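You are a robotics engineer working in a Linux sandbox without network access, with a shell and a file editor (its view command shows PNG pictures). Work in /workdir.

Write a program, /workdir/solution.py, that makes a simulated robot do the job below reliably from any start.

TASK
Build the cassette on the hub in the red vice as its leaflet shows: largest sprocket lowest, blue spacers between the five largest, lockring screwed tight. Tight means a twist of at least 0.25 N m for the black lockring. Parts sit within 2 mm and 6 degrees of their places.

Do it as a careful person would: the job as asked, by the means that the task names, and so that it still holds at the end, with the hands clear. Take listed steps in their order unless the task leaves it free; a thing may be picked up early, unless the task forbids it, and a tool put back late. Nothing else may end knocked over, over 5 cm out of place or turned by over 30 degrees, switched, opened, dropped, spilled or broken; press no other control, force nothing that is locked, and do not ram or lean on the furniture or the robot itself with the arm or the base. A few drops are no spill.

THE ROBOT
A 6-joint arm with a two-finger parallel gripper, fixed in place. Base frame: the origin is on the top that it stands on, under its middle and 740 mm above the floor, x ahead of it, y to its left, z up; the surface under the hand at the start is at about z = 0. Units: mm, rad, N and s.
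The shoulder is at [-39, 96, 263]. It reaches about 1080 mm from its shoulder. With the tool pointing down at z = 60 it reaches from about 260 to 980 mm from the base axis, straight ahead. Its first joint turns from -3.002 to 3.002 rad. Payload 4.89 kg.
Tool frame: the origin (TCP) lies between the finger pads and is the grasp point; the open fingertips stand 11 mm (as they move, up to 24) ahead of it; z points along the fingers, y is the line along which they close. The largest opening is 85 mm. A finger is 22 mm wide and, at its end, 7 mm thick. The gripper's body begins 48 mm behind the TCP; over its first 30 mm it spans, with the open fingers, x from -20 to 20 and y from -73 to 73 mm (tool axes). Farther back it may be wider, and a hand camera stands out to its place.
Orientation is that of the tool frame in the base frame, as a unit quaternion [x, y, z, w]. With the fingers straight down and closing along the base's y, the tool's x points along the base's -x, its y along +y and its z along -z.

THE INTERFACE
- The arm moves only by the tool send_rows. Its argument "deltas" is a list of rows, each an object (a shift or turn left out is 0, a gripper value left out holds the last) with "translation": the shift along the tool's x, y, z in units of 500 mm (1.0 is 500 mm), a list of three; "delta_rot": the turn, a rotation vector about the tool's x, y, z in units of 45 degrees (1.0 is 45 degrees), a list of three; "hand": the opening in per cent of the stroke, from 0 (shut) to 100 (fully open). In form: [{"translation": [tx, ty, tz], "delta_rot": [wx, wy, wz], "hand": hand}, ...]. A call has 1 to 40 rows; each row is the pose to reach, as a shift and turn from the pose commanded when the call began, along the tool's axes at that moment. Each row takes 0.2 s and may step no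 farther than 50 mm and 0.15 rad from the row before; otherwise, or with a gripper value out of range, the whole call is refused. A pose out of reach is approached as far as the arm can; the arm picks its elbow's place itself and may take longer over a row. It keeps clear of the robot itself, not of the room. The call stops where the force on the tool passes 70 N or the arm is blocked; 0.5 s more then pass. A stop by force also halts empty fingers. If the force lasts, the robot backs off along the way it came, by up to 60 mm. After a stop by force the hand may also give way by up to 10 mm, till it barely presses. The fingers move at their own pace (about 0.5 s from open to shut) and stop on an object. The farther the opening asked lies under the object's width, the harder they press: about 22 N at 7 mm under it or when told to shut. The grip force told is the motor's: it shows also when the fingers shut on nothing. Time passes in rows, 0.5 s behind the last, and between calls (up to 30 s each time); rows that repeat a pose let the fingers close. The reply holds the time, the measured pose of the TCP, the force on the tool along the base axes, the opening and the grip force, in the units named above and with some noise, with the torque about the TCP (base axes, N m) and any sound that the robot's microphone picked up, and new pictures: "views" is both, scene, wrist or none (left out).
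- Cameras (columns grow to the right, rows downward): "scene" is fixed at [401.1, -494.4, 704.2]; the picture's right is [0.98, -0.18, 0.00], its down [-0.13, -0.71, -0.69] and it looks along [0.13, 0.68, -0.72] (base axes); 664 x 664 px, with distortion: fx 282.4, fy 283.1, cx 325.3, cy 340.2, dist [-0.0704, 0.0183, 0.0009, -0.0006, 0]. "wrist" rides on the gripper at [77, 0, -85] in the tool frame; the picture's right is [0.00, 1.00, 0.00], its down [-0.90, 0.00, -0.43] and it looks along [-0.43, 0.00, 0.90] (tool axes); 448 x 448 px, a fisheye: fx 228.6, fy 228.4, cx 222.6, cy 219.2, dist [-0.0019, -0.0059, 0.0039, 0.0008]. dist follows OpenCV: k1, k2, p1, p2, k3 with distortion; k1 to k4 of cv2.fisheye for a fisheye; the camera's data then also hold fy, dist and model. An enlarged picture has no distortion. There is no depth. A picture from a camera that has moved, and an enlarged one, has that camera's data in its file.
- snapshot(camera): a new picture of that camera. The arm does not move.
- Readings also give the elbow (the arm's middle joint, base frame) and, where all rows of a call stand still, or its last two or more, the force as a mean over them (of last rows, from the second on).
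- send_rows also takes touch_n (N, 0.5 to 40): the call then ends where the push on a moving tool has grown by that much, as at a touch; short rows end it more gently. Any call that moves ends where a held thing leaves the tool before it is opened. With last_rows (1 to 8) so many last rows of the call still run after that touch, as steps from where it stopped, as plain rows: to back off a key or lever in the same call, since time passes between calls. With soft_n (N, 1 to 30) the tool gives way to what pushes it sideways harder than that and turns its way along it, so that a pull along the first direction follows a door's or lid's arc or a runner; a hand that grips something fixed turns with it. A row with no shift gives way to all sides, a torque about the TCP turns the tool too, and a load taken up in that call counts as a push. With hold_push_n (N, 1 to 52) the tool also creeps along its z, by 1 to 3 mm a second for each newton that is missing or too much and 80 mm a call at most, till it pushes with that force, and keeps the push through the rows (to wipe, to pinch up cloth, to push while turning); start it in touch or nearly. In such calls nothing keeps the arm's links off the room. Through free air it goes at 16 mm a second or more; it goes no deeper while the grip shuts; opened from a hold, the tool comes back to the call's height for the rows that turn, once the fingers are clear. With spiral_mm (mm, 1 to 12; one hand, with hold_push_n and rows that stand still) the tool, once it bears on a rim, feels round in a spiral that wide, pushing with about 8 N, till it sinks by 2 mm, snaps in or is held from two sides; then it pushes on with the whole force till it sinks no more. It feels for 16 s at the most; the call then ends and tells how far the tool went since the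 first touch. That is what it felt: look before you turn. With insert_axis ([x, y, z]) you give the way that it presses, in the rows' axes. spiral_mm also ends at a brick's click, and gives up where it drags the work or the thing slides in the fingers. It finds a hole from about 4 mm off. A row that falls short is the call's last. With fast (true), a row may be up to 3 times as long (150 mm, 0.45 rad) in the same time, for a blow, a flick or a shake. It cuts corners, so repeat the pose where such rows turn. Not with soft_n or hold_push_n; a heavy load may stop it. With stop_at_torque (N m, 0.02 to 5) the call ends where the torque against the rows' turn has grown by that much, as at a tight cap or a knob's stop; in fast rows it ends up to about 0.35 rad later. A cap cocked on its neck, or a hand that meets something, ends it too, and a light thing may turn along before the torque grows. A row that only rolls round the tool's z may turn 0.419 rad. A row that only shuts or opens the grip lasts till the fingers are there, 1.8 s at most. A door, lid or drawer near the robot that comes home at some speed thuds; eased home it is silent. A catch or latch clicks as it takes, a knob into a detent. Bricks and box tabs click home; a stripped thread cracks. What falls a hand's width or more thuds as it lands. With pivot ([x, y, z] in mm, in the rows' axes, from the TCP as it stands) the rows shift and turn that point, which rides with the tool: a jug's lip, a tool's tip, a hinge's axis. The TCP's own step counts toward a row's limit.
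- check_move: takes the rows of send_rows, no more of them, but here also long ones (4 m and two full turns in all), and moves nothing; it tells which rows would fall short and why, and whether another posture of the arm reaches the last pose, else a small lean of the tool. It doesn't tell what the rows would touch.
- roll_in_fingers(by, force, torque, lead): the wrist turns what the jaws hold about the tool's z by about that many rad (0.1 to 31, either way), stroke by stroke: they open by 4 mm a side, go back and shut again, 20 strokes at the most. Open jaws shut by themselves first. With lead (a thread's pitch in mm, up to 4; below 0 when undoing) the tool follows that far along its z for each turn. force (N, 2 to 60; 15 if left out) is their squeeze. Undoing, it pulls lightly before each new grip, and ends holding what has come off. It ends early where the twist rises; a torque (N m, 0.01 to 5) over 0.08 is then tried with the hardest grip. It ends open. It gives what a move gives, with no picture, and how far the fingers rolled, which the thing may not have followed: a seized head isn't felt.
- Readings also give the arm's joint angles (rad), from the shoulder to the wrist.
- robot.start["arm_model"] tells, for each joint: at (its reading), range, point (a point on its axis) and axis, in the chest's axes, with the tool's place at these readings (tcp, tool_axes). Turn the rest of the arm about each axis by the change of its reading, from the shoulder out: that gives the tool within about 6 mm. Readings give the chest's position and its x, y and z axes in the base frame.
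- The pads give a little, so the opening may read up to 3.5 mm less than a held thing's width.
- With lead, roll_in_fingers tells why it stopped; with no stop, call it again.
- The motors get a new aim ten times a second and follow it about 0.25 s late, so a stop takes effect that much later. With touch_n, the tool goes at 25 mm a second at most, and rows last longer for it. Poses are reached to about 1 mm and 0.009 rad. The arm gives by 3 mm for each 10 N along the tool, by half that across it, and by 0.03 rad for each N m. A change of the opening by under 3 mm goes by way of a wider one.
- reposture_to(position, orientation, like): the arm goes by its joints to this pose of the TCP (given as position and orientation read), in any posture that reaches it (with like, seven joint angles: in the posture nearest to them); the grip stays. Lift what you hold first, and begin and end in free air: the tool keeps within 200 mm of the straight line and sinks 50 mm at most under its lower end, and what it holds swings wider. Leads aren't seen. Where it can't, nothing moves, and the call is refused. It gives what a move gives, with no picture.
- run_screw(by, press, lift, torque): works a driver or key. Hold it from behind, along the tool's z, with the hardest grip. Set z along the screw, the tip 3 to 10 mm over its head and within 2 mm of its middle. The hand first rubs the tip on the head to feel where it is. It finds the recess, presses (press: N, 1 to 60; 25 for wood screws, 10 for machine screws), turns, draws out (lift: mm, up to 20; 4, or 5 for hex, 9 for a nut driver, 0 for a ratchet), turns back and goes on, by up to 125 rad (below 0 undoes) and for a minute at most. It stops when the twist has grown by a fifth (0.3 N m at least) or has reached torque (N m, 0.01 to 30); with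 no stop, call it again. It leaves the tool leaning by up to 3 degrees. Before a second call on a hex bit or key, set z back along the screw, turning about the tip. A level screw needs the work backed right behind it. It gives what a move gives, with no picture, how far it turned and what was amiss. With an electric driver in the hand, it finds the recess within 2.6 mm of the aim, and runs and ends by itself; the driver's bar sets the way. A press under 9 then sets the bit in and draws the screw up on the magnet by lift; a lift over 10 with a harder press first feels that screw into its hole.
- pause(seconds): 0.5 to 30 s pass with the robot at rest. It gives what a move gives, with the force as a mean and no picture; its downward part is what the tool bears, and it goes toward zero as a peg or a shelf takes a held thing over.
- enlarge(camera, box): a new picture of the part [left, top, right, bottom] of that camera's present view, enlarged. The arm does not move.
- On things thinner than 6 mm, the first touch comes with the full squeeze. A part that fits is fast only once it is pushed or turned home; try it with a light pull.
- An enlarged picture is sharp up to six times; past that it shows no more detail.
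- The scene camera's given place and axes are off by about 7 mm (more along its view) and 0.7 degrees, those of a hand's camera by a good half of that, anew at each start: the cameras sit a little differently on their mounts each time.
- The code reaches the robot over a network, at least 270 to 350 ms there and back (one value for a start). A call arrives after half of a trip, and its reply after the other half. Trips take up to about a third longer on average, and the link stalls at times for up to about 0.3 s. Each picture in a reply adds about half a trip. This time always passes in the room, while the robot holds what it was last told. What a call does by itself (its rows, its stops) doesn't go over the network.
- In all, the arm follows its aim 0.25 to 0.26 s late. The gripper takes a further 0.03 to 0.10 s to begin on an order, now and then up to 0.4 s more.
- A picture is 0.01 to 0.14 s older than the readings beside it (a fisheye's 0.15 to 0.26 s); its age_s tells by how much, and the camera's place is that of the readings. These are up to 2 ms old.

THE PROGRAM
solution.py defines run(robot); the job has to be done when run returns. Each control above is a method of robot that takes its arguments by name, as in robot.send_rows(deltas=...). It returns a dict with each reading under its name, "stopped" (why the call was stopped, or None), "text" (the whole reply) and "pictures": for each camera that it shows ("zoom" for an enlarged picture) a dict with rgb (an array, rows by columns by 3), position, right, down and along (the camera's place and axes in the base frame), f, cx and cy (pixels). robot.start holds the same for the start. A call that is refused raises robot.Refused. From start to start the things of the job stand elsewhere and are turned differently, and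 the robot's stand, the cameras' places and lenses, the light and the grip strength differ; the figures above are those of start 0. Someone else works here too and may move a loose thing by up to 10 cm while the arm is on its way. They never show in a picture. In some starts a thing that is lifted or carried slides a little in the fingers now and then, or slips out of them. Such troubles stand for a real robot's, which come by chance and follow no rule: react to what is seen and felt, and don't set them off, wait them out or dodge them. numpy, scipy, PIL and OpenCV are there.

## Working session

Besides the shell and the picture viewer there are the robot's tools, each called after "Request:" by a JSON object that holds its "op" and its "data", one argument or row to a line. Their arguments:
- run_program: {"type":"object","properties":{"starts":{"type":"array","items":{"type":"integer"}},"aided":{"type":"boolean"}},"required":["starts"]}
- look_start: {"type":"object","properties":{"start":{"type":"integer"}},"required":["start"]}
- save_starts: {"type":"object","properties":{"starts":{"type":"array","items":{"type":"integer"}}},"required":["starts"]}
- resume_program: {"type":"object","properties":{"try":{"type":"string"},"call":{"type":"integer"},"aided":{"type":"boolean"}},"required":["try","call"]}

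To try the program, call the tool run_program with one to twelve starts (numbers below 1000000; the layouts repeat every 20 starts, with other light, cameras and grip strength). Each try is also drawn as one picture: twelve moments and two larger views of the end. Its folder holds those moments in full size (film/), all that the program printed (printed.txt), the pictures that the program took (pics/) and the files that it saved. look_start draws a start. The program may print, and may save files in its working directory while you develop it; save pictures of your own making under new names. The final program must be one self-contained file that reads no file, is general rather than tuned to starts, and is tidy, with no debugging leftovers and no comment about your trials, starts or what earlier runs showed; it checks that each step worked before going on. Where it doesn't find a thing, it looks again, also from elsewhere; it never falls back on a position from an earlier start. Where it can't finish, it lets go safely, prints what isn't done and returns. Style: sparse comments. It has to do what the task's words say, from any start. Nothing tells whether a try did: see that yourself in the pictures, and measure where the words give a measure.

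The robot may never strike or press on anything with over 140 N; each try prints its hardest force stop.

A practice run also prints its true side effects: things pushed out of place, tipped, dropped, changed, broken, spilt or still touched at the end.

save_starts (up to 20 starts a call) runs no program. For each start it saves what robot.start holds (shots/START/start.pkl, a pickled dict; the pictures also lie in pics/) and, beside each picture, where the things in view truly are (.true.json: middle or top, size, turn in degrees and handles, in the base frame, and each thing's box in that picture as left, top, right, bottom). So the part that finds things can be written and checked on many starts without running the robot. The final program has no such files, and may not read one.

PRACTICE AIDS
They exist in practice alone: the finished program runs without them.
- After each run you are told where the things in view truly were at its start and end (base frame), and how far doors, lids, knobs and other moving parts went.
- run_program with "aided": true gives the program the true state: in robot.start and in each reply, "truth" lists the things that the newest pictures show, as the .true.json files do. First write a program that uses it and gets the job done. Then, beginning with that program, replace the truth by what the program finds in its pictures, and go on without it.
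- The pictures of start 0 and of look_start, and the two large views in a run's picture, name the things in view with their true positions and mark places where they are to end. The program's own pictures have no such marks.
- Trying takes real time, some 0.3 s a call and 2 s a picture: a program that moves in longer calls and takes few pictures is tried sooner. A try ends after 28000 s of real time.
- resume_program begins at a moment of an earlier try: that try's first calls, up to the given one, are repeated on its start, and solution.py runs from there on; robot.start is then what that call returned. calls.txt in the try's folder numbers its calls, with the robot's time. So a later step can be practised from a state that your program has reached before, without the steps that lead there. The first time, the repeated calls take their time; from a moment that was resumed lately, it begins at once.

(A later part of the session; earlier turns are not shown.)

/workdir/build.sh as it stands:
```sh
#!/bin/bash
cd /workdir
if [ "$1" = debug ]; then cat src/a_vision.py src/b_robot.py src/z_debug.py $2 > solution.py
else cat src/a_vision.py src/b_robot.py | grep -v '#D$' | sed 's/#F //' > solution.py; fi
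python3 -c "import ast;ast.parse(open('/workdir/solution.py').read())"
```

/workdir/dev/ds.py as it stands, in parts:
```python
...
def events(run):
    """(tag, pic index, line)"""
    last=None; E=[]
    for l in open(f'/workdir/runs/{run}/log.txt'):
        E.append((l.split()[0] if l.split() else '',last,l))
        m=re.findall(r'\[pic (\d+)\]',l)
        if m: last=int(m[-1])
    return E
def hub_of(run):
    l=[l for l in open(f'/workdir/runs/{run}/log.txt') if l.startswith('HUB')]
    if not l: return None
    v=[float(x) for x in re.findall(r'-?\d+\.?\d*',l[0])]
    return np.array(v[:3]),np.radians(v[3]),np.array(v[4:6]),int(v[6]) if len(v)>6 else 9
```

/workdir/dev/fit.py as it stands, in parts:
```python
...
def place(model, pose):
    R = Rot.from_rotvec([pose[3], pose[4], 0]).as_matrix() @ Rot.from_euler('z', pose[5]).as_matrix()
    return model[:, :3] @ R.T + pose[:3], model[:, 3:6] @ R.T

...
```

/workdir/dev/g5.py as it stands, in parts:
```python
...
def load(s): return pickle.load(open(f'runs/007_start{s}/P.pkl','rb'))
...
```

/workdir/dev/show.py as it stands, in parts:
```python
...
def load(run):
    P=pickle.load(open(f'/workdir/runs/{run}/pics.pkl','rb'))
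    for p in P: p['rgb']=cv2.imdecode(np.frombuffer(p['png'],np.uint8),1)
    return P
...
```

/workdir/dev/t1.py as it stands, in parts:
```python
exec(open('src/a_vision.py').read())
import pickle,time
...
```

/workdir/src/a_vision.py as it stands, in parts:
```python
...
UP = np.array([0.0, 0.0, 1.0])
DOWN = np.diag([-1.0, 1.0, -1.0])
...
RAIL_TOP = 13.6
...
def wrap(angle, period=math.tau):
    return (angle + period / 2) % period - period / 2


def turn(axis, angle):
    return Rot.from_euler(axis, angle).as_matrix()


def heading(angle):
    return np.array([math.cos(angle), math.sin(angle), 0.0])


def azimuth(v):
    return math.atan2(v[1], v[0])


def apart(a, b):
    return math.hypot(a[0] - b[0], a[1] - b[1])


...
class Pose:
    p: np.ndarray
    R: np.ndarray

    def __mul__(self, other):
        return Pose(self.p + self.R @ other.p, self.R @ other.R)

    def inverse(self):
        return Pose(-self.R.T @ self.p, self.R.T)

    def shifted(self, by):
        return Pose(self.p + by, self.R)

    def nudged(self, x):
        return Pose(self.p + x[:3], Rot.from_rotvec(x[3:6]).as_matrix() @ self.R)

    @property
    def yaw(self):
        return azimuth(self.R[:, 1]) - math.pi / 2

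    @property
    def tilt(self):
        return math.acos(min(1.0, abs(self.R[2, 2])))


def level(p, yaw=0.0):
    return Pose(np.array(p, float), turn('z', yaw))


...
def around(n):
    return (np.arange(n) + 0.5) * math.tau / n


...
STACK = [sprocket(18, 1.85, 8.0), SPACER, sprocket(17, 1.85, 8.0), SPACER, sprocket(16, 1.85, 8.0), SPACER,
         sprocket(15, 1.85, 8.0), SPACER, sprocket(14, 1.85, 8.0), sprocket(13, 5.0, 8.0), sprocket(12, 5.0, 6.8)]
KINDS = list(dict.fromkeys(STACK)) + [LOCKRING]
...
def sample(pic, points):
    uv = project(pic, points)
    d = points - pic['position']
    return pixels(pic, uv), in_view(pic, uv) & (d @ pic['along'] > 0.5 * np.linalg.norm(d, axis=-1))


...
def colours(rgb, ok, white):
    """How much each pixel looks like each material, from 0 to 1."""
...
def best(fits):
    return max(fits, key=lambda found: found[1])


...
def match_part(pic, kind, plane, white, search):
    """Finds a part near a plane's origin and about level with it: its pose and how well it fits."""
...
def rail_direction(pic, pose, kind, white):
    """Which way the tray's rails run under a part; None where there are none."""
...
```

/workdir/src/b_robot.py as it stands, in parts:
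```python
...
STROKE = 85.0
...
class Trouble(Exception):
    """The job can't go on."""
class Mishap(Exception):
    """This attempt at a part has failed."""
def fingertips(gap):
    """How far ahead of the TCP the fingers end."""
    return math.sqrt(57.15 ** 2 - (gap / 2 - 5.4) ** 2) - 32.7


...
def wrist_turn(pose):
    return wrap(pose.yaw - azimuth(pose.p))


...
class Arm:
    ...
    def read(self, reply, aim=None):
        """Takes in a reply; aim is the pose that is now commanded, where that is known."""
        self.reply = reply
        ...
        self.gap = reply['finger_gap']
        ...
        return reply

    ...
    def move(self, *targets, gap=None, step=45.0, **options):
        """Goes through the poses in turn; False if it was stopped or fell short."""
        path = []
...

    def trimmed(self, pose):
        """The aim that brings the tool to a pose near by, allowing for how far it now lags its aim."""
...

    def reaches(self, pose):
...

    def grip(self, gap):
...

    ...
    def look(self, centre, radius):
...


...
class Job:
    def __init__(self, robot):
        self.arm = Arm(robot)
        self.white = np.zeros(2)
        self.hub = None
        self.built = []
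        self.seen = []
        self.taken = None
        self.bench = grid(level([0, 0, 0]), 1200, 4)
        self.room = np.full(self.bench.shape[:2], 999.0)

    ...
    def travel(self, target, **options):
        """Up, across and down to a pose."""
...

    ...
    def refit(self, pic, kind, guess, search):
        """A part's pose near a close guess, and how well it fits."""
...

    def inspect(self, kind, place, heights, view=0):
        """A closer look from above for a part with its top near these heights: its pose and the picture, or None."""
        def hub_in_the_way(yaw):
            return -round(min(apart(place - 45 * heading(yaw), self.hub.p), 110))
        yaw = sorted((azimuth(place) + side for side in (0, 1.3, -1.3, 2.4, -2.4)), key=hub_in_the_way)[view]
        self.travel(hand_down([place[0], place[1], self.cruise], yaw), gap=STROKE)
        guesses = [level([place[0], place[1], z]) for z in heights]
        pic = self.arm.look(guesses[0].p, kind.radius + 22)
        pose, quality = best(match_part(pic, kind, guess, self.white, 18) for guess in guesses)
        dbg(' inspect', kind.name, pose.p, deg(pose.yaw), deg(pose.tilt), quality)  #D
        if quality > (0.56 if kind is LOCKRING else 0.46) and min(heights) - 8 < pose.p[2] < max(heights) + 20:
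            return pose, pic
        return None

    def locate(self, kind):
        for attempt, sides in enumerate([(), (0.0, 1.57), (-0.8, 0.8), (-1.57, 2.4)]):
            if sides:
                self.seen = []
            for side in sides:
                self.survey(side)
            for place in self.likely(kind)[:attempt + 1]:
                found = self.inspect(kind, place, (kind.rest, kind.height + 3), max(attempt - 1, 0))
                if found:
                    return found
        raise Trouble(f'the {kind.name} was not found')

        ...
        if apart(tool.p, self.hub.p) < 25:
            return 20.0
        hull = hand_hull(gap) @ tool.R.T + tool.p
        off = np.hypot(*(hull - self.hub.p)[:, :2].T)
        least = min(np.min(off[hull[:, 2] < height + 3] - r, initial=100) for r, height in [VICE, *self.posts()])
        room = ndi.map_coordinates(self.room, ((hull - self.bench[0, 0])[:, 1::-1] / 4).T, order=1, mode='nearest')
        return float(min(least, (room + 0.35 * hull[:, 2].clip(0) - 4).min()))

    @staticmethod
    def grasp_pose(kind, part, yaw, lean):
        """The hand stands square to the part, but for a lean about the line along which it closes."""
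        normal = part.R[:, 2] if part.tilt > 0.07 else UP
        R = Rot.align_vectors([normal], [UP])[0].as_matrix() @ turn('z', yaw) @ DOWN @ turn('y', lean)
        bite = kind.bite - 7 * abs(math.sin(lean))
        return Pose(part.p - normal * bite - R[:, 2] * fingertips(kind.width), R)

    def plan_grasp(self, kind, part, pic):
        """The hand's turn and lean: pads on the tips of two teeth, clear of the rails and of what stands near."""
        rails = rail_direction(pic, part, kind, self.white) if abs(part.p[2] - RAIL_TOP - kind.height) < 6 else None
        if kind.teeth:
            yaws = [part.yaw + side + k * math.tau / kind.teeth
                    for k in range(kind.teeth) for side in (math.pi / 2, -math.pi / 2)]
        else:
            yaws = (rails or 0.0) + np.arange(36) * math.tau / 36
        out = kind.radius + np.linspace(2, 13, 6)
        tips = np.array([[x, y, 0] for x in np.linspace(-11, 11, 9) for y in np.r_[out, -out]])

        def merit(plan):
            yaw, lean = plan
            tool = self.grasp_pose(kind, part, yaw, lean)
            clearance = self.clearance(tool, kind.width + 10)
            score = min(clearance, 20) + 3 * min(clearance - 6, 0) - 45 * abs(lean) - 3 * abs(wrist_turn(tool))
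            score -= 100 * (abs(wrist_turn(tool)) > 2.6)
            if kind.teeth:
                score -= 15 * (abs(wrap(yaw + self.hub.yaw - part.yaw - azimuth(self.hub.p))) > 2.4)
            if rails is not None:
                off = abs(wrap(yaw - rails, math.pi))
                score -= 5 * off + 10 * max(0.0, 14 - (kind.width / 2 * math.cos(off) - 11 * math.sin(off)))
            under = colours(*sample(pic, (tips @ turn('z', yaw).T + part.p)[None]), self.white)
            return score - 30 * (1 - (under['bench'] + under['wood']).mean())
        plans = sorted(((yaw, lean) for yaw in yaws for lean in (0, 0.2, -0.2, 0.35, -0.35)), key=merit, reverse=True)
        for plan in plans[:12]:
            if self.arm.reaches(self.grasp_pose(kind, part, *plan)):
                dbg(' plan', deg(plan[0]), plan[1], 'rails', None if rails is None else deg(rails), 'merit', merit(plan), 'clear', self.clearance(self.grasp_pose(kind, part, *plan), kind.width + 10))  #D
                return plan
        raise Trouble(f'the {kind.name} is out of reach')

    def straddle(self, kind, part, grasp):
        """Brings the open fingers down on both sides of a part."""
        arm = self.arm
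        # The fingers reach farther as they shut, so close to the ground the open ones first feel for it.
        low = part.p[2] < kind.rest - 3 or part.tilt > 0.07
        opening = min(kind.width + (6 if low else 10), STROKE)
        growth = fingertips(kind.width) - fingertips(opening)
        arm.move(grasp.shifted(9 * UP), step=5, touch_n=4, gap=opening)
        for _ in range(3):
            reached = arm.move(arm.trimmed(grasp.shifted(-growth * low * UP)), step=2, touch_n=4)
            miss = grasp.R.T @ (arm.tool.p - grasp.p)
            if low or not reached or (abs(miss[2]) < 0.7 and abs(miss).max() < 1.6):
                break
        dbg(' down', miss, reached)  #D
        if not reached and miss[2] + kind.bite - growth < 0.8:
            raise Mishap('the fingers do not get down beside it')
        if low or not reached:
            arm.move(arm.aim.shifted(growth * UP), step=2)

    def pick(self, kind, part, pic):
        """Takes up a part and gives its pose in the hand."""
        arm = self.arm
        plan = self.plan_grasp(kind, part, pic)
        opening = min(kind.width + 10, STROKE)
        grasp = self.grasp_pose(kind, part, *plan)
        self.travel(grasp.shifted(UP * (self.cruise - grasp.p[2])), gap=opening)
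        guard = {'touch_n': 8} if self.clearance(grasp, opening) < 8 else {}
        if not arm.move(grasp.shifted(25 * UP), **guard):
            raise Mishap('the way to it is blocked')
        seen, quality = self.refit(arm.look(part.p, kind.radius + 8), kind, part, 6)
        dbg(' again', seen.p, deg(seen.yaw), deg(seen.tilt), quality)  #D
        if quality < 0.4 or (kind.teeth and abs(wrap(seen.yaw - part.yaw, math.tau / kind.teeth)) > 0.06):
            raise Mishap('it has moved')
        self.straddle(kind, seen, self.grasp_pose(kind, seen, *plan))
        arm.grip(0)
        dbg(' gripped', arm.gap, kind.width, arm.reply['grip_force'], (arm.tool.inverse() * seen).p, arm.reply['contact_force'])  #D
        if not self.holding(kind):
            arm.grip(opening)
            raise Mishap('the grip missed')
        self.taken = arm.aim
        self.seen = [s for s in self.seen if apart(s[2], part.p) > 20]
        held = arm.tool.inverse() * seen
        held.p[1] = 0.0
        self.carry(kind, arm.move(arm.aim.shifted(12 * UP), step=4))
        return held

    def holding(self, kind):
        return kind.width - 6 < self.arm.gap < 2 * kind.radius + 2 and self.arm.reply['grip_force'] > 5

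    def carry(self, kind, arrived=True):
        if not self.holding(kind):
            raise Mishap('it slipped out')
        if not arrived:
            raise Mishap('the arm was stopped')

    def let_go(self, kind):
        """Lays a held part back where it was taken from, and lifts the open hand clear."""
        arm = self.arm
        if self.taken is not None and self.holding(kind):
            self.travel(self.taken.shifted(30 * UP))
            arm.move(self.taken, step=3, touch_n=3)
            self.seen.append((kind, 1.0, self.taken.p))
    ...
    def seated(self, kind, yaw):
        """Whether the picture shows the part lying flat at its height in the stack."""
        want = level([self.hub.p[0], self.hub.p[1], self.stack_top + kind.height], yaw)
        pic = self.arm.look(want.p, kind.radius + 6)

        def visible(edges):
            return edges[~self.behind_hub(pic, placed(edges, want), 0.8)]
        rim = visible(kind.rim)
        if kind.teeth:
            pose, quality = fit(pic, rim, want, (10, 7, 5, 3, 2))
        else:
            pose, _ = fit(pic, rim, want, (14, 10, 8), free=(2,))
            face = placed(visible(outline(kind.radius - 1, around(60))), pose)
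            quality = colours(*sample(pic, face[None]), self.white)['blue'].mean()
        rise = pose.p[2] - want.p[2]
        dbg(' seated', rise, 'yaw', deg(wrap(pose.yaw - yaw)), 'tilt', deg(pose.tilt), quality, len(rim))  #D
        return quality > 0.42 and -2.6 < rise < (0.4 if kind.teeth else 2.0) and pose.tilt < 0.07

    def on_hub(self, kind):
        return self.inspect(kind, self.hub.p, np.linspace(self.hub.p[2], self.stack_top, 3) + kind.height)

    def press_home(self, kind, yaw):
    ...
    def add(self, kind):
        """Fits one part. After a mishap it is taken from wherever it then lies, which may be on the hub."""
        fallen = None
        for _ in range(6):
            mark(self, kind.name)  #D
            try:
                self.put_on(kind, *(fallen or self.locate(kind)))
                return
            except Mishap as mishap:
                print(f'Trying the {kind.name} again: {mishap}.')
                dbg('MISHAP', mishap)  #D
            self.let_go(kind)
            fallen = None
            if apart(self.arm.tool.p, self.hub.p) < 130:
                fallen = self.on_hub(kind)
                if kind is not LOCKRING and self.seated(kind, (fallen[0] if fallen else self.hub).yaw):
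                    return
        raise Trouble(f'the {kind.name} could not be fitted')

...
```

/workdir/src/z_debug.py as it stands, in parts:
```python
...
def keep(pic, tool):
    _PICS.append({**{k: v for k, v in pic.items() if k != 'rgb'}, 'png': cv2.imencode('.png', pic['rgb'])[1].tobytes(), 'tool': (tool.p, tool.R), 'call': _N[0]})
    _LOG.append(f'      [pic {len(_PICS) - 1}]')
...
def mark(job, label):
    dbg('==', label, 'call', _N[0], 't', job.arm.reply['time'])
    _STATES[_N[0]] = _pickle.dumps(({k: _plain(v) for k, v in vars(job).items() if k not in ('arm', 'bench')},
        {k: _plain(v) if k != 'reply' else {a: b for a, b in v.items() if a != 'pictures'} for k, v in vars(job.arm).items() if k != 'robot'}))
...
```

View /workdir/tmp/a.png

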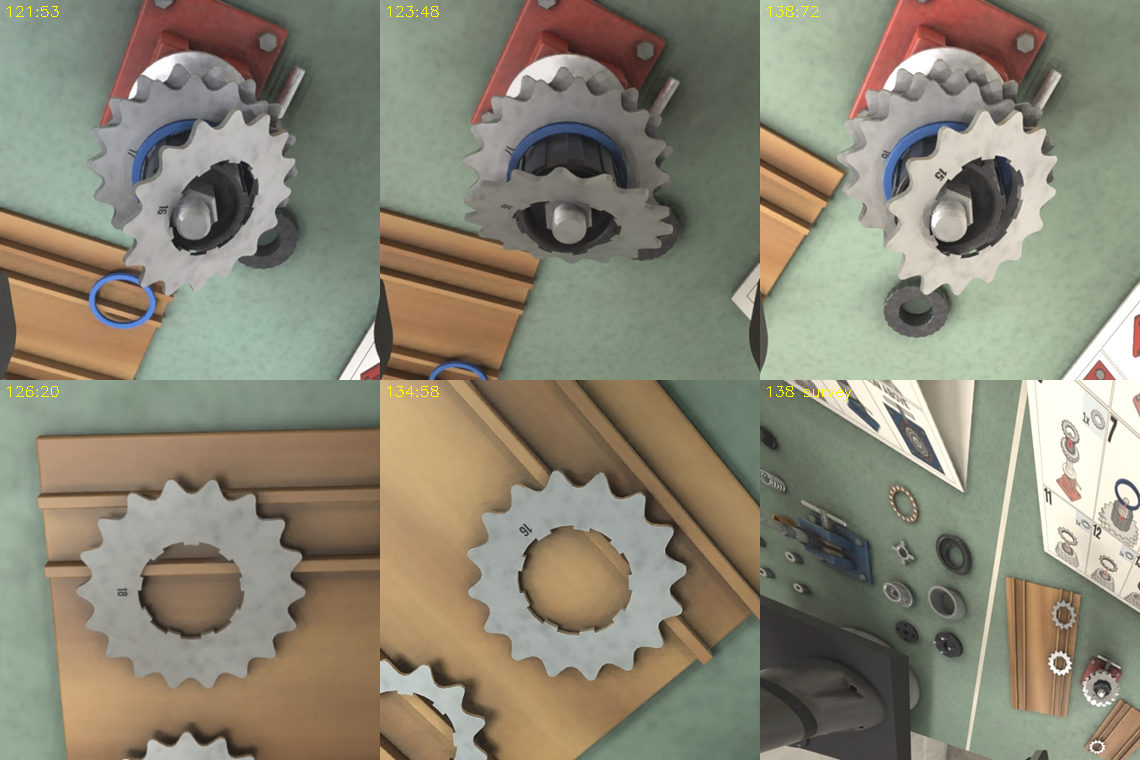

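```bash
cd /workdir && python3 - <<'EOF'
s=open('src/b_robot.py').read()
def sub(a,b,new):
    global s
    i=s.index(a); j=s.index(b,i) if b else len(s)
    s=s[:i]+new+s[j:]
def rep(a,b):
    global s
    assert s.count(a)==1,(a,s.count(a))
    s=s.replace(a,b)
sub("        guesses = [level([place[0], place[1], z]) for z in heights]","    def locate(",'''        planes = [level([place[0], place[1], z]) for z in heights]
        pic = self.arm.look(planes[0].p, kind.radius + 22)
        pose, quality = best(match_part(pic, kind, plane, self.white, 18) for plane in planes)
        if quality < 0.6:
            slopes = [Pose(planes[0].p, Rot.from_rotvec(0.45 * heading(t)).as_matrix()) for t in around(10)]
            pose, quality = best([(pose, quality), *(match_part(pic, kind, s, self.white, 18) for s in slopes)])
        dbg(' inspect', kind.name, pose.p, deg(pose.yaw), deg(pose.tilt), quality)  #D
        return (pose, pic) if quality > 0.58 and min(heights) - 8 < pose.p[2] < max(heights) + 20 else None

''')
sub("    @staticmethod\n    def grasp_pose(","    def holding(",'''    @staticmethod
    def grasp_pose(kind, part, yaw, lean):
        """The hand stands square to the part, but for a lean about the line along which it closes."""
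        normal = part.normal
        R = Rot.align_vectors([normal], [UP])[0].as_matrix() @ turn('z', yaw) @ DOWN @ turn('y', lean)
        bite = kind.bite - 7 * abs(math.sin(lean))
        # What props up a tilted part lies under its higher half, so the fingers keep to the lower one.
        downhill = 4 * R[:, 0] * np.clip(-R[2, 0] / 0.1, -1, 1) if part.tilted else 0.0
        return Pose(part.p + downhill - normal * bite - R[:, 2] * fingertips(kind.width), R)

    def plan_grasp(self, kind, part, pic):
        """The hand's turn and lean: pads on the tips of two teeth, clear of the rails and of what stands near."""
        on_rails = not part.tilted and abs(part.p[2] - RAIL_TOP - kind.height) < 4.5
        rails = rail_direction(pic, part, kind, self.white) if on_rails else None
        if kind.teeth:
            yaws = [part.yaw + side + k * math.tau / kind.teeth
                    for k in range(kind.teeth) for side in (math.pi / 2, -math.pi / 2)]
        else:
            yaws = (rails or 0.0) + np.arange(36) * math.tau / 36
        out = kind.radius + np.linspace(2, 13, 12)
        tips = np.array([[[x, side * y, 0] for x in range(-11, 12) for y in out] for side in (1, -1)])

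        def footing(yaw):
            rgb, ok = sample(pic, tips @ turn('z', yaw).T + part.p)
            under = colours(rgb, ok, self.white)
            score = 30 * ((under['bench'] + under['wood']).mean() - 1)
            if rails is None:
                return score - 100 * np.log(rgb.mean(-1) + 5).std(1).max() - 150 * abs(heading(yaw + math.pi / 2) @ part.normal)
            off = abs(wrap(yaw - rails, math.pi))
            return score - 5 * off - 10 * max(0.0, 14 - (kind.width / 2 * math.cos(off) - 11 * math.sin(off)))

        def merit(plan):
            yaw, lean = plan
            tool = self.grasp_pose(kind, part, yaw, lean)
            clearance, twist = self.clearance(tool, kind.width + 10), abs(wrist_turn(tool))
            score = min(clearance, 20) + 3 * min(clearance - 6, 0) - 45 * abs(lean) - 3 * twist - 100 * (twist > 2.6)
            if kind.teeth:
                score -= 15 * (abs(wrap(yaw + self.hub.yaw - part.yaw - azimuth(self.hub.p))) > 2.4)
            return score + footing(yaw) - 25 * sum(abs(wrap(yaw - bad, math.pi)) < 0.4 for bad in self.bad_grips)
        plans = sorted(((yaw, lean) for yaw in yaws for lean in (0, 0.2, -0.2, 0.35, -0.35)), key=merit, reverse=True)
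        for plan in plans[:12]:
            if self.arm.reaches(self.grasp_pose(kind, part, *plan)):
                dbg(' plan', deg(plan[0]), plan[1], 'rails', None if rails is None else deg(rails), 'merit', merit(plan), 'clear', self.clearance(self.grasp_pose(kind, part, *plan), kind.width + 10))  #D
                return plan
        raise Trouble(f'the {kind.name} is out of reach')

    def straddle(self, kind, part, grasp):
        """Brings the open fingers down on both sides of a part; whether they get far enough."""
        arm = self.arm
        # The fingers reach farther as they shut, so close to the ground the open ones first feel for it.
        low = part.p[2] < kind.rest - 3 or part.tilted
        opening = min(kind.width + (6 if low else 10), STROKE)
        growth = fingertips(kind.width) - fingertips(opening)
        arm.move(grasp.shifted(9 * part.normal), step=5, touch_n=4, gap=opening)
        for _ in range(3):
            reached = arm.move(arm.trimmed(grasp.shifted(-growth * low * part.normal)), step=2, touch_n=4)
            miss = grasp.R.T @ (arm.tool.p - grasp.p)
            if low or not reached or (abs(miss[2]) < 0.7 and abs(miss).max() < 1.6):
                break
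        dbg(' down', miss, reached)  #D
        if low or not reached:
            arm.move(arm.aim.shifted(growth * part.normal), step=2)
        return reached or miss[2] + kind.bite - growth > 0.8

    def pick(self, kind, part, pic):
        """Takes up a part and gives its pose in the hand."""
        arm = self.arm
        plan = self.plan_grasp(kind, part, pic)
        opening = min(kind.width + 10, STROKE)
        near = self.grasp_pose(kind, part, *plan).shifted(25 * part.normal)
        self.travel(near.shifted(UP * max(self.cruise - near.p[2], 0)), gap=opening)
        guard = {'touch_n': 8} if self.clearance(near.shifted(-25 * part.normal), opening) < 8 else {}
        if not arm.move(near, **guard):
            self.bad_grips.append(plan[0])
            raise Mishap('the way to it is blocked')
        seen, quality = self.refit(arm.look(part.p, kind.radius + 8), kind, part, 6)
        dbg(' again', seen.p, deg(seen.yaw), deg(seen.tilt), quality)  #D
        if quality < 0.4 or (kind.teeth and abs(wrap(seen.yaw - part.yaw, math.tau / kind.teeth)) > 0.06):
            raise Mishap('it has moved')
        if self.straddle(kind, seen, self.grasp_pose(kind, seen, *plan)):
            arm.grip(0)
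        dbg(' gripped', arm.gap, kind.width, arm.reply['grip_force'], (arm.tool.inverse() * seen).p, arm.reply['contact_force'])  #D
        if not self.holding(kind):
            self.bad_grips.append(plan[0])
            raise Mishap('the fingers did not get hold of it')
        self.taken = arm.aim
        self.seen = [s for s in self.seen if apart(s[2], part.p) > 20]
        held = arm.tool.inverse() * seen
        held.p[1] = 0.0
        self.carry(kind, arm.move(arm.aim.shifted(12 * UP), step=4))
        return held

''')
rep("        self.taken = None\n        self.bench","        self.bad_grips = []\n        self.taken = None\n        self.bench")
rep("""        fallen = None
        for _ in range(6):
""","""        fallen, self.bad_grips = None, []
        for _ in range(8):
""")
open('src/b_robot.py','w').write(s)
v=open('src/a_vision.py').read()
a="""        return math.acos(min(1.0, abs(self.R[2, 2])))
"""
assert v.count(a)==1
v=v.replace(a,a+'''
    @property
    def tilted(self):
        return self.tilt > 0.07

    @property
    def normal(self):
        return self.R[:, 2] if self.tilted else UP
''')
open('src/a_vision.py','w').write(v)
s=open('src/b_robot.py').read()
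s=s.replace("and pose.tilt < 0.07","and not pose.tilted")
open('src/b_robot.py','w').write(s)
EOF
cat > dev/t9.py <<'EOF'
"""inspect() offline with slopes: true ones on the hub, and false ones"""
exec(open('src/a_vision.py').read()+open('src/b_robot.py').read())
import sys,time; sys.path.insert(0,'dev')
from ds import *
np.set_printoptions(suppress=True,precision=1,linewidth=200)
L=[]
def dbg(*a): L.append(a)
def deg(x): return np.round(np.degrees(x),1)
class A: pass
false={}
for d in sorted(glob.glob('runs/023*')+glob.glob('runs/016_start1[14]')):
    run=os.path.basename(d); h=hub_of(run)
    if not os.path.exists(d+'/pics.pkl'): continue
    P=load(run); job=Job.__new__(Job); job.arm=A(); job.hub=level(h[0],h[1]); job.white=h[2]; job.travel=lambda *a,**k:True
    for tag,k,l in events(run):
        if tag!='inspect': continue
        name=l.split('[')[0].strip()[8:]; kind=next(x for x in KINDS if x.name==name); q0=float(l.split(']')[1].split()[2])
        if q0>0.58: continue
        job.arm.look=lambda *a:P[k]; place=P[k]['tool'][0]; t=time.time()
        if apart(place,h[0])<5:
            job.built=STACK[:STACK.index(kind)]; r=job.on_hub(kind); print(run,k,'hub',L[-1][1:],round(time.time()-t,1))
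        else:
            r=job.inspect(kind,place,(kind.rest,kind.height+3)); false.setdefault(kind.colour,[]).append(round(L[-1][-1],2))
print({k:sorted(v)[-6:] for k,v in false.items()})
EOF
python3 dev/t9.py
```

```text
023_start121 53 hub ('16-tooth sprocket', array([270.8, 646.4, 146. ]), np.float64(45.1), np.float64(34.9), 0.9716981132075472) 2.7
023_start123 48 hub ('16-tooth sprocket', array([593.9, 303.3, 134.5]), np.float64(77.9), np.float64(5.1), 0.3238993710691824) 2.7
023_start138 72 hub ('15-tooth sprocket', array([547.1, 267. , 146.4]), np.float64(-27.3), np.float64(31.3), 0.9640522875816994) 2.9
{'black': [0.0, 0.0, 0.0, 0.0, 0.86], 'grey': [0.41, 0.42, 0.43, 0.43, 0.44, 0.46]}
```

```bash
cd /workdir && python3 - <<'EOF'
s=open('src/b_robot.py').read()
a="""        return self.inspect(kind, self.hub.p, np.linspace(self.hub.p[2], self.stack_top, 3) + kind.height)
"""
assert s.count(a)==1
s=s.replace(a,"""        heights = np.linspace(self.hub.p[2], self.stack_top, 3) + kind.height
        return next(filter(None, (self.inspect(kind, self.hub.p, heights, view) for view in (0, 3, 4))), None)
""").replace("0.45 * heading(t)","0.5 * heading(t)")
open('src/b_robot.py','w').write(s)
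d=open('src/z_debug.py').read()
d=d.replace("if k not in ('arm', 'bench')}","if k not in ('arm', 'bench', 'room')}").replace("cv2.imencode('.png', pic['rgb'])","cv2.imencode('.jpg', pic['rgb'], [1, 97])")
open('src/z_debug.py','w').write(d)
EOF
cat > dev/sab.sh <<'EOF'
#!/bin/bash
cd /workdir
for d in runs/$1_*; do echo "## $d $(tail -1 $d/printed.txt | cut -c1-60)"; grep -E "SABOTAGE|MISHAP|pressed|inspect" $d/log.txt | awk '/SABOTAGE/{printf " | %s:",$2;next} /MISHAP/{if($0!~/slipped/)printf " <%s>",$3" "$4" "$5;next} /pressed/{printf " P%s",$2;next} /inspect/{gsub(/\[pic.*/,""); if($NF>0.58 && $(NF-1)>4) printf " (%s t%s)",substr($2,1,2),$(NF-1)}'; echo; done
EOF
chmod +x dev/sab.sh; ./build.sh debug tmp/x2.py
```

```text
(no output)
```

Request:
{"op": "run_program", "data": {
  "starts": [121,123,126,134,138]
}}

```text
start 121: the program ran to its end; ended at 832 s after 402 calls; force stops 0; side effects: none; picture: runs/024_start121/film.png
truly, at the start (base frame, mm): eighteen-tooth sprocket middle [204.0, 382.0, 15.0], turned 44.0 degrees; sprocket spacer middle [371.0, 753.0, 15.0], turned 46.0 degrees; seventeen-tooth sprocket middle [131.0, 458.0, 15.0], turned 44.0 degrees; sprocket spacer middle [534.0, 713.0, 15.0], turned 46.0 degrees; sixteen-tooth sprocket middle [61.0, 532.0, 15.0], turned 44.0 degrees; sprocket spacer middle [480.0, 765.0, 15.0], turned 46.0 degrees; fifteen-tooth sprocket middle [276.0, 450.0, 15.0], turned 44.0 degrees; sprocket spacer middle [426.0, 817.0, 15.0], turned 46.0 degrees; fourteen-tooth sprocket middle [204.0, 527.0, 15.0], turned 44.0 degrees; thirteen-tooth sprocket middle [133.0, 601.0, 16.0], turned 44.0 degrees; twelve-tooth sprocket middle [468.0, 659.0, 16.0], turned 46.0 degrees; black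 lockring middle [273.0, 748.0, 7.0], turned 42.0 degrees; sprocket rest middle [168.0, 492.0, 7.0], turned 44.0 degrees; leaflet middle [123.0, 869.0, 133.0], turned 48.0 degrees; ball ring middle [-49.0, 444.0, 8.0], turned 45.0 degrees; gear ring middle [15.0, 380.0, 15.0], turned 45.0 degrees
truly, at the end (base frame, mm): eighteen-tooth sprocket middle [276.0, 642.0, 119.0], turned 44.0 degrees; seventeen-tooth sprocket middle [276.0, 642.0, 124.0], turned 45.0 degrees; sprocket spacer middle [277.0, 642.0, 136.0], turned 65.0 degrees; sixteen-tooth sprocket middle [277.0, 642.0, 129.0], turned 43.0 degrees; fifteen-tooth sprocket middle [277.0, 642.0, 133.0], turned 45.0 degrees; fourteen-tooth sprocket middle [533.0, 386.0, 1.0], turned 49.0 degrees; thirteen-tooth sprocket middle [133.0, 601.0, 16.0], turned 44.0 degrees; twelve-tooth sprocket middle [468.0, 659.0, 16.0], turned 46.0 degrees; black lockring middle [273.0, 748.0, 7.0], turned 42.0 degrees; chain box middle [729.0, 656.0, 14.0], turned 138.0 degrees; spacer rest middle [450.0, 735.0, 7.0], turned 46.0 degrees; sprocket rest middle [168.0, 492.0, 7.0], turned 44.0 degrees; puncture kit middle [648.0, 751.0, 11.0], turned 131.0 degrees
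Trying the 18-tooth sprocket again: it slipped out.
Trying the spacer again: it slipped out.
Trying the 17-tooth sprocket again: it slipped out.
Trying the spacer again: it slipped out.
Trying the 16-tooth sprocket again: it slipped out.
Trying the spacer again: it slipped out.
Trying the spacer again: it slipped out.
Trying the 14-tooth sprocket again: it slipped out.
Trying the 14-tooth sprocket again: the fingers did not get hold of it.
Trying the 14-tooth sprocket again: the fingers did not get hold of it.
Trying the 14-tooth sprocket again: the fingers did not get hold of it.
Trying the 14-tooth sprocket again: the fingers did not get hold of it.
Trying the 14-tooth sprocket again: the fingers did not get hold of it.
Trying the 14-tooth sprocket again: the fingers did not get hold of it.
Trying the 14-tooth sprocket again: the fingers did not get hold of it.
Stopped: the 14-tooth sprocket could not be fitted. Not fitted: 14-tooth sprocket, 13-tooth sprocket, 12-tooth sprocket, lockring

start 123: the program ran to its end; ended at 1048 s after 448 calls; force stops 0; side effects: none; picture: runs/024_start123/film.png
truly, at the start (base frame, mm): eighteen-tooth sprocket middle [380.0, 107.0, 15.0], turned -1.0 degrees; sprocket spacer middle [742.0, 321.0, 16.0], turned 8.0 degrees; seventeen-tooth sprocket middle [381.0, 212.0, 15.0], turned -1.0 degrees; sprocket spacer middle [847.0, 190.0, 16.0], turned 8.0 degrees; sixteen-tooth sprocket middle [383.0, 315.0, 15.0], turned -1.0 degrees; sprocket spacer middle [836.0, 264.0, 16.0], turned 8.0 degrees; fifteen-tooth sprocket middle [480.0, 106.0, 15.0], turned -1.0 degrees; sprocket spacer middle [825.0, 338.0, 16.0], turned 8.0 degrees; fourteen-tooth sprocket middle [481.0, 211.0, 15.0], turned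 -1.0 degrees; thirteen-tooth sprocket middle [483.0, 314.0, 16.0], turned -1.0 degrees; twelve-tooth sprocket middle [761.0, 187.0, 16.0], turned 8.0 degrees; black lockring middle [659.0, 393.0, 7.0], turned 27.0 degrees; leaflet middle [471.0, 570.0, 133.0], turned 0.0 degrees; sprocket rest middle [431.0, 211.0, 7.0], turned -1.0 degrees; gear ring middle [230.0, 308.0, 15.0], turned 0.0 degrees; ball ring middle [230.0, 398.0, 8.0], turned 0.0 degrees
truly, at the end (base frame, mm): eighteen-tooth sprocket middle [600.0, 308.0, 119.0], turned 0.0 degrees; seventeen-tooth sprocket middle [600.0, 307.0, 124.0], turned 0.0 degrees; sixteen-tooth sprocket middle [600.0, 308.0, 129.0], turned 0.0 degrees; fifteen-tooth sprocket middle [600.0, 308.0, 134.0], turned 1.0 degrees; fourteen-tooth sprocket middle [600.0, 308.0, 139.0], turned -1.0 degrees; thirteen-tooth sprocket middle [600.0, 308.0, 142.0], turned 0.0 degrees; twelve-tooth sprocket middle [600.0, 308.0, 147.0], turned 0.0 degrees; black lockring middle [600.0, 308.0, 150.0], turned 163.0 degrees; sprocket rest middle [431.0, 211.0, 7.0], turned -1.0 degrees; spacer rest middle [794.0, 258.0, 7.0], turned 8.0 degrees; leaflet middle [471.0, 570.0, 133.0], turned 0.0 degrees; valve core box middle [935.0, 223.0, 12.0], turned -5.0 degrees; gear ring middle [230.0, 308.0, 15.0], turned 0.0 degrees; ball ring middle [230.0, 398.0, 8.0], turned 0.0 degrees; planet cage middle [230.0, 218.0, 14.0], turned 0.0 degrees; puncture kit middle [940.0, 123.0, 11.0], turned 86.0 degrees
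Trying the spacer again: it slipped out.
Trying the 17-tooth sprocket again: it slipped out.
Trying the spacer again: it slipped out.
Trying the 16-tooth sprocket again: it slipped out.
Trying the 15-tooth sprocket again: it slipped out.
Trying the spacer again: it slipped out.
Trying the 14-tooth sprocket again: it slipped out.
Trying the 13-tooth sprocket again: it slipped out.
Trying the lockring again: it slipped out.
The cassette is built and its lockring is tight.

start 126: the program ran to its end; ended at 1027 s after 437 calls; force stops 1, the hardest at 70 N; side effects: none; picture: runs/024_start126/film.png
truly, at the start (base frame, mm): eighteen-tooth sprocket middle [472.0, 91.0, 15.0], turned 13.0 degrees; sprocket spacer middle [674.0, 180.0, 15.0], turned 17.0 degrees; seventeen-tooth sprocket middle [449.0, 194.0, 15.0], turned 13.0 degrees; sprocket spacer middle [798.0, 67.0, 15.0], turned 17.0 degrees; sixteen-tooth sprocket middle [427.0, 294.0, 15.0], turned 13.0 degrees; sprocket spacer middle [776.0, 139.0, 15.0], turned 17.0 degrees; fifteen-tooth sprocket middle [569.0, 113.0, 15.0], turned 13.0 degrees; sprocket spacer middle [754.0, 210.0, 15.0], turned 17.0 degrees; fourteen-tooth sprocket middle [547.0, 215.0, 15.0], turned 13.0 degrees; thirteen-tooth sprocket middle [524.0, 316.0, 16.0], turned 13.0 degrees; twelve-tooth sprocket middle [714.0, 51.0, 16.0], turned 17.0 degrees; black lockring middle [791.0, 313.0, 7.0], turned -19.0 degrees; ball ring middle [280.0, 348.0, 8.0], turned 0.0 degrees; gear ring middle [280.0, 258.0, 15.0], turned 0.0 degrees
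truly, at the end (base frame, mm): eighteen-tooth sprocket middle [650.0, 258.0, 119.0], turned -1.0 degrees; sprocket spacer middle [726.0, 206.0, 8.0], turned -30.0 degrees; seventeen-tooth sprocket middle [650.0, 258.0, 124.0], turned 0.0 degrees; sixteen-tooth sprocket middle [650.0, 258.0, 129.0], turned -1.0 degrees; sprocket spacer middle [650.0, 258.0, 131.0], turned 58.0 degrees; fifteen-tooth sprocket middle [650.0, 258.0, 134.0], turned 0.0 degrees; fourteen-tooth sprocket middle [547.0, 215.0, 15.0], turned 13.0 degrees; thirteen-tooth sprocket middle [524.0, 316.0, 16.0], turned 13.0 degrees; twelve-tooth sprocket middle [739.0, 59.0, 16.0], turned 20.0 degrees; black lockring middle [791.0, 313.0, 7.0], turned -19.0 degrees; spacer rest middle [750.0, 134.0, 7.0], turned 22.0 degrees; sprocket rest middle [498.0, 205.0, 7.0], turned 13.0 degrees; leaflet middle [634.0, 521.0, 133.0], turned 2.0 degrees; valve core box middle [985.0, 173.0, 12.0], turned -5.0 degrees; gear ring middle [280.0, 258.0, 15.0], turned 0.0 degrees; ball ring middle [280.0, 348.0, 8.0], turned 0.0 degrees
Trying the 18-tooth sprocket again: it slipped out.
Trying the spacer again: it slipped out.
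Trying the 16-tooth sprocket again: it slipped out.
Trying the spacer again: it slipped out.
Trying the 15-tooth sprocket again: it slipped out.
Trying the spacer again: the fingers did not get hold of it.
Trying the spacer again: the fingers did not get hold of it.
Trying the spacer again: the fingers did not get hold of it.
Trying the spacer again: the fingers did not get hold of it.
Trying the spacer again: the fingers did not get hold of it.
Trying the spacer again: the fingers did not get hold of it.
Trying the spacer again: the fingers did not get hold of it.
Trying the spacer again: the fingers did not get hold of it.
Stopped: the spacer could not be fitted. Not fitted: spacer, 14-tooth sprocket, 13-tooth sprocket, 12-tooth sprocket, lockring

start 134: the program ran to its end; ended at 1209 s after 513 calls; force stops 2, the hardest at 89 N; side effects: none; picture: runs/024_start134/film.png
truly, at the start (base frame, mm): eighteen-tooth sprocket middle [355.0, 153.0, 15.0], turned -6.0 degrees; sprocket spacer middle [706.0, 296.0, 16.0], turned -21.0 degrees; seventeen-tooth sprocket middle [366.0, 258.0, 15.0], turned -6.0 degrees; sprocket spacer middle [734.0, 131.0, 16.0], turned -21.0 degrees; sixteen-tooth sprocket middle [376.0, 360.0, 15.0], turned -6.0 degrees; sprocket spacer middle [761.0, 201.0, 16.0], turned -21.0 degrees; fifteen-tooth sprocket middle [455.0, 144.0, 15.0], turned -6.0 degrees; sprocket spacer middle [787.0, 271.0, 16.0], turned -21.0 degrees; fourteen-tooth sprocket middle [465.0, 248.0, 15.0], turned -6.0 degrees; thirteen-tooth sprocket middle [475.0, 351.0, 16.0], turned -6.0 degrees; twelve-tooth sprocket middle [658.0, 170.0, 16.0], turned -21.0 degrees; black lockring middle [623.0, 394.0, 7.0], turned -112.0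 degrees; sprocket rest middle [416.0, 253.0, 7.0], turned -6.0 degrees; spacer rest middle [721.0, 216.0, 7.0], turned -21.0 degrees; leaflet middle [615.0, 548.0, 133.0], turned 1.0 degrees
truly, at the end (base frame, mm): eighteen-tooth sprocket middle [599.0, 258.0, 119.0], turned 0.0 degrees; seventeen-tooth sprocket middle [599.0, 258.0, 124.0], turned 0.0 degrees; sixteen-tooth sprocket middle [599.0, 258.0, 129.0], turned 0.0 degrees; fifteen-tooth sprocket middle [599.0, 258.0, 134.0], turned 1.0 degrees; fourteen-tooth sprocket middle [599.0, 258.0, 139.0], turned 0.0 degrees; thirteen-tooth sprocket middle [599.0, 259.0, 142.0], turned 1.0 degrees; twelve-tooth sprocket middle [599.0, 259.0, 147.0], turned 0.0 degrees; black lockring middle [599.0, 258.0, 150.0], turned 158.0 degrees; spacer rest middle [721.0, 216.0, 7.0], turned -21.0 degrees; sprocket rest middle [416.0, 253.0, 7.0], turned -6.0 degrees; leaflet middle [613.0, 554.0, 133.0], turned 0.0 degrees; valve core box middle [934.0, 173.0, 12.0], turned -5.0 degrees; gear ring middle [229.0, 258.0, 15.0], turned 0.0 degrees; ball ring middle [229.0, 348.0, 8.0], turned 0.0 degrees; planet cage middle [229.0, 168.0, 14.0], turned 0.0 degrees; puncture kit middle [939.0, 73.0, 11.0], turned 86.0 degrees
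Trying the 18-tooth sprocket again: it slipped out.
Trying the spacer again: it slipped out.
Trying the 17-tooth sprocket again: it slipped out.
Trying the spacer again: it slipped out.
Trying the 16-tooth sprocket again: it slipped out.
Trying the spacer again: it slipped out.
Trying the 15-tooth sprocket again: it slipped out.
Trying the spacer again: it slipped out.
Trying the 14-tooth sprocket again: it slipped out.
Trying the 13-tooth sprocket again: it slipped out.
Trying the 12-tooth sprocket again: it slipped out.
Trying the lockring again: it slipped out.
The cassette is built and its lockring is tight.

start 138: the program ran to its end; ended at 817 s after 374 calls; force stops 1, the hardest at 70 N; side effects: none; picture: runs/024_start138/film.png
truly, at the start (base frame, mm): eighteen-tooth sprocket middle [371.0, 122.0, 15.0], turned 15.0 degrees; sprocket spacer middle [650.0, 197.0, 15.0], turned -8.0 degrees; seventeen-tooth sprocket middle [344.0, 223.0, 15.0], turned 15.0 degrees; sprocket spacer middle [715.0, 42.0, 15.0], turned -8.0 degrees; sixteen-tooth sprocket middle [318.0, 323.0, 15.0], turned 15.0 degrees; sprocket spacer middle [725.0, 116.0, 15.0], turned -8.0 degrees; fifteen-tooth sprocket middle [467.0, 147.0, 15.0], turned 15.0 degrees; sprocket spacer middle [735.0, 191.0, 15.0], turned -8.0 degrees; fourteen-tooth sprocket middle [441.0, 249.0, 15.0], turned 15.0 degrees; thirteen-tooth sprocket middle [414.0, 348.0, 16.0], turned 15.0 degrees; twelve-tooth sprocket middle [632.0, 63.0, 16.0], turned -8.0 degrees; black lockring middle [692.0, 307.0, 7.0], turned -32.0 degrees
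truly, at the end (base frame, mm): eighteen-tooth sprocket middle [550.0, 258.0, 119.0], turned 0.0 degrees; seventeen-tooth sprocket middle [550.0, 258.0, 124.0], turned 0.0 degrees; sixteen-tooth sprocket middle [550.0, 258.0, 129.0], turned 0.0 degrees; sprocket spacer middle [550.0, -82.0, 2.0], turned -9.0 degrees; fifteen-tooth sprocket middle [833.0, 84.0, 1.0], turned -1.0 degrees; fourteen-tooth sprocket middle [441.0, 249.0, 15.0], turned 15.0 degrees; thirteen-tooth sprocket middle [414.0, 348.0, 16.0], turned 15.0 degrees; twelve-tooth sprocket middle [632.0, 63.0, 16.0], turned -8.0 degrees; black lockring middle [692.0, 307.0, 7.0], turned -32.0 degrees; puncture kit middle [890.0, 73.0, 11.0], turned 86.0 degrees; valve core box middle [885.0, 173.0, 12.0], turned -5.0 degrees; brake pad box middle [975.0, 88.0, 15.0], turned 91.0 degrees; chain box middle [880.0, -52.0, 14.0], turned 93.0 degrees; spacer rest middle [683.0, 122.0, 7.0], turned -8.0 degrees; rim tape box middle [970.0, 188.0, 12.0], turned 4.0 degrees; inner tube box middle [970.0, -42.0, 21.0], turned 88.0 degrees
Trying the 18-tooth sprocket again: it slipped out.
Trying the spacer again: it slipped out.
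Trying the 17-tooth sprocket again: it slipped out.
Trying the spacer again: it slipped out.
Trying the 16-tooth sprocket again: it slipped out.
Trying the spacer again: it slipped out.
Trying the 15-tooth sprocket again: it slipped out.
Trying the 15-tooth sprocket again: the fingers did not get hold of it.
Trying the 15-tooth sprocket again: the fingers did not get hold of it.
Trying the 15-tooth sprocket again: the fingers did not get hold of it.
Trying the 15-tooth sprocket again: the fingers did not get hold of it.
Trying the 15-tooth sprocket again: the fingers did not get hold of it.
Trying the 15-tooth sprocket again: the fingers did not get hold of it.
Trying the 15-tooth sprocket again: the fingers did not get hold of it.
Stopped: the 15-tooth sprocket could not be fitted. Not fitted: 15-tooth sprocket, spacer, 14-tooth sprocket, 13-tooth sprocket, 12-tooth sprocket, lockring
```

```bash
cd /workdir && ./build.sh; n=$(ls runs | tail -1 | cut -c1-3); dev/sab.sh $n
```

```text
## runs/024_start121 Stopped: the 14-tooth sprocket could not be fitted. Not fitt
 | mid: | flat: | high: | mid: | axle: | axle: (sp t35.4) | press: P-0.88 | mid: | flat: <fingers did not> <fingers did not> <fingers did not> <fingers did not> <fingers did not> <fingers did not> <fingers did not>
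## runs/024_start123 The cassette is built and its lockring is tight.
 | press: P-1.02 | lift: | high: | high: | axle: (16 t46.0) | press: P-1.67 | axle: (15 t15.5) | flat: | axle: (14 t16.2) | mid: | press: P-1.82 | axle:
## runs/024_start126 Stopped: the spacer could not be fitted. Not fitted: spacer,
 | high: | press: P-1.15 | press: P-0.6 | flat: | flat: | high: | mid: <fingers did not> <fingers did not> <fingers did not> <fingers did not> <fingers did not> <fingers did not> <fingers did not> <fingers did not>
## runs/024_start134 The cassette is built and its lockring is tight.
 | high: | mid: | lift: | high: | high: | flat: | axle: (15 t29.6) | lift: | high: | lift: | mid: | high:
## runs/024_start138 Stopped: the 15-tooth sprocket could not be fitted. Not fitt
 | high: | mid: | lift: | high: | high: | flat: | axle: <fingers did not> <fingers did not> <fingers did not> <fingers did not> <fingers did not> <fingers did not> <fingers did not>
```

```bash
cd /workdir; f(){ grep -E "plan|again|down|gripped|limit|left the|blocked" | sed 's/\[pic.*//;s/stopped: stopped in//' | cut -c1-120; }; tail -32 runs/024_start121/log.txt | f | head -11; echo; tail -24 runs/024_start138/log.txt | f | head -6; echo; tail -40 runs/024_start126/log.txt | f | head -12; echo; for r in 126 134 138; do grep -B4 -A2 "passed its limit\|force on the tool passed\|blocked" runs/024_start$r/log.txt | f | tail -12; echo; done; grep -h -A9 "SABOTAGE flat" runs/024_start126/log.txt runs/023_start131/log.txt | grep -E "again|down|gripped" | cut -c1-90
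```

```text
 plan 83.4 0 rails None merit 15.11 clear 100.0 
 again [509.06 396.31   2.37] 44.8 0.0 1.0
 down [ 0.23  0.14 -4.59] False
 gripped 0.0 57.59 26.7 [ 0.75 -0.02 23.03] [-4.8, 0.1, 14.0]
 plan -19.5 0 rails None merit 14.97 clear 100.0 
 again [523.57 396.01   2.39] 44.8 0.0 1.0
 down [-0.43  0.67 -4.06] False
 gripped 0.0 57.59 26.8 [ 0.78 -2.51 23.1 ] [0.1, 2.6, 13.0]
 plan -44.8 0 rails None merit 13.53 clear 100.0 
 again [520.55 385.55   2.2 ] 45.3 0.1 1.0
 down [ 0.29  0.07 -4.26] False

 down [-1.49 -1.06 -3.82] False
 gripped 0.0 61.71 27.9 [ 4.    0.66 22.67] [-1.3, 2.8, 15.0]
 plan 55.3 0 rails None merit 8.66 clear 100.0 
 again [822.25  98.24   2.7 ] 1.4 0.1 0.99
 down [ 1.18  0.22 -3.73] False
 gripped 0.1 61.71 28.1 [-0.32  0.55 22.8 ] [-2.8, 0.5, 13.0]

 plan 140.0 -0.2 rails None merit -69.97 clear 13.76 
 again [714.51 198.64   9.85] -1.4 0.4 0.65
 down [ -2.87   0.87 -11.21] False
 gripped 48.1 41.56 0.0 [ 1.51 -0.86 27.08] [-0.3, -0.6, -0.2]
 plan 350.0 0.35 rails None merit -75.16 clear -0.32 
 again [714.47 199.07  10.  ] 0.6 0.8 0.84
 down [ 1.28  0.41 -4.13] False
 gripped 0.3 41.56 30.3 [ 0.16 -1.6  25.78] [1.6, -0.3, 6.5]
 plan 110.0 -0.2 rails None merit -88.54 clear 1.97 
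 again [703.95 199.14   9.55] -1.2 0.3 0.6
 down [-0.52  1.05 -4.24] False
    row 1: the force on the tool passed its limit at  [706.6 194.6  31.8] [-1.2, -0.3, 3.8]

 again [703.95 199.14   9.55] -1.2 0.3 0.6
 down [-0.52  1.05 -4.24] False
    row 1: the force on the tool passed its limit at  [706.6 194.6  31.8] [-1.2, -0.3, 3.8]
 gripped 37.9 41.56 1.2 [-0.86  1.01 22.82] [-1.2, -0.3, 3.8]

    row 13: the force on the tool passed its limit at [549.4 569.6 214.1] [-1.6, -1.9, 3.0] 
 gripped 40.4 41.56 22.6 [ 0.17 -0.49 18.94] [0.5, -0.4, -0.4]
    row 16: the force on the tool passed its limit at [540.2 566.6 211.1] [1.1, -4.5, 3.6] 

 plan -67.9 0 rails None merit 13.05 clear 100.0 
 again [815.17 107.34   2.56] -1.9 0.1 1.0
 down [-0.1   0.42 -3.87] False
    row 1: the force on the tool passed its limit at  [818.  106.1  25.6] [-0.2, 0.3, 3.3]
 gripped 0.1 61.71 28.3 [ 2.35 -2.11 23.03] [-0.2, 0.3, 3.3]

 again [754.13 210.48  17.47] -2.1 0.8 0.67
 down [-0.39 -0.36  0.51] True
 gripped 42.2 41.56 39.7 [ 0.08 -0.65 14.03] [-0.3, -0.2, -0.7] [pic 45]
 again [647.88 -83.39   5.4 ] 12.5 0.0 1.0
 again [809.29 163.58  17.78] -2.0 0.3 0.7
 down [0.37 0.59 0.63] True
 gripped 41.7 41.56 40.1 [-0.4  -0.45 14.02] [-0.2, 0.1, -0.4] [pic 29]
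 again [599.71 -82.55   5.56] 3.5 0.0 1.0
 again [596.6  -81.3   15.03] 9.1 1.8 0.0
```

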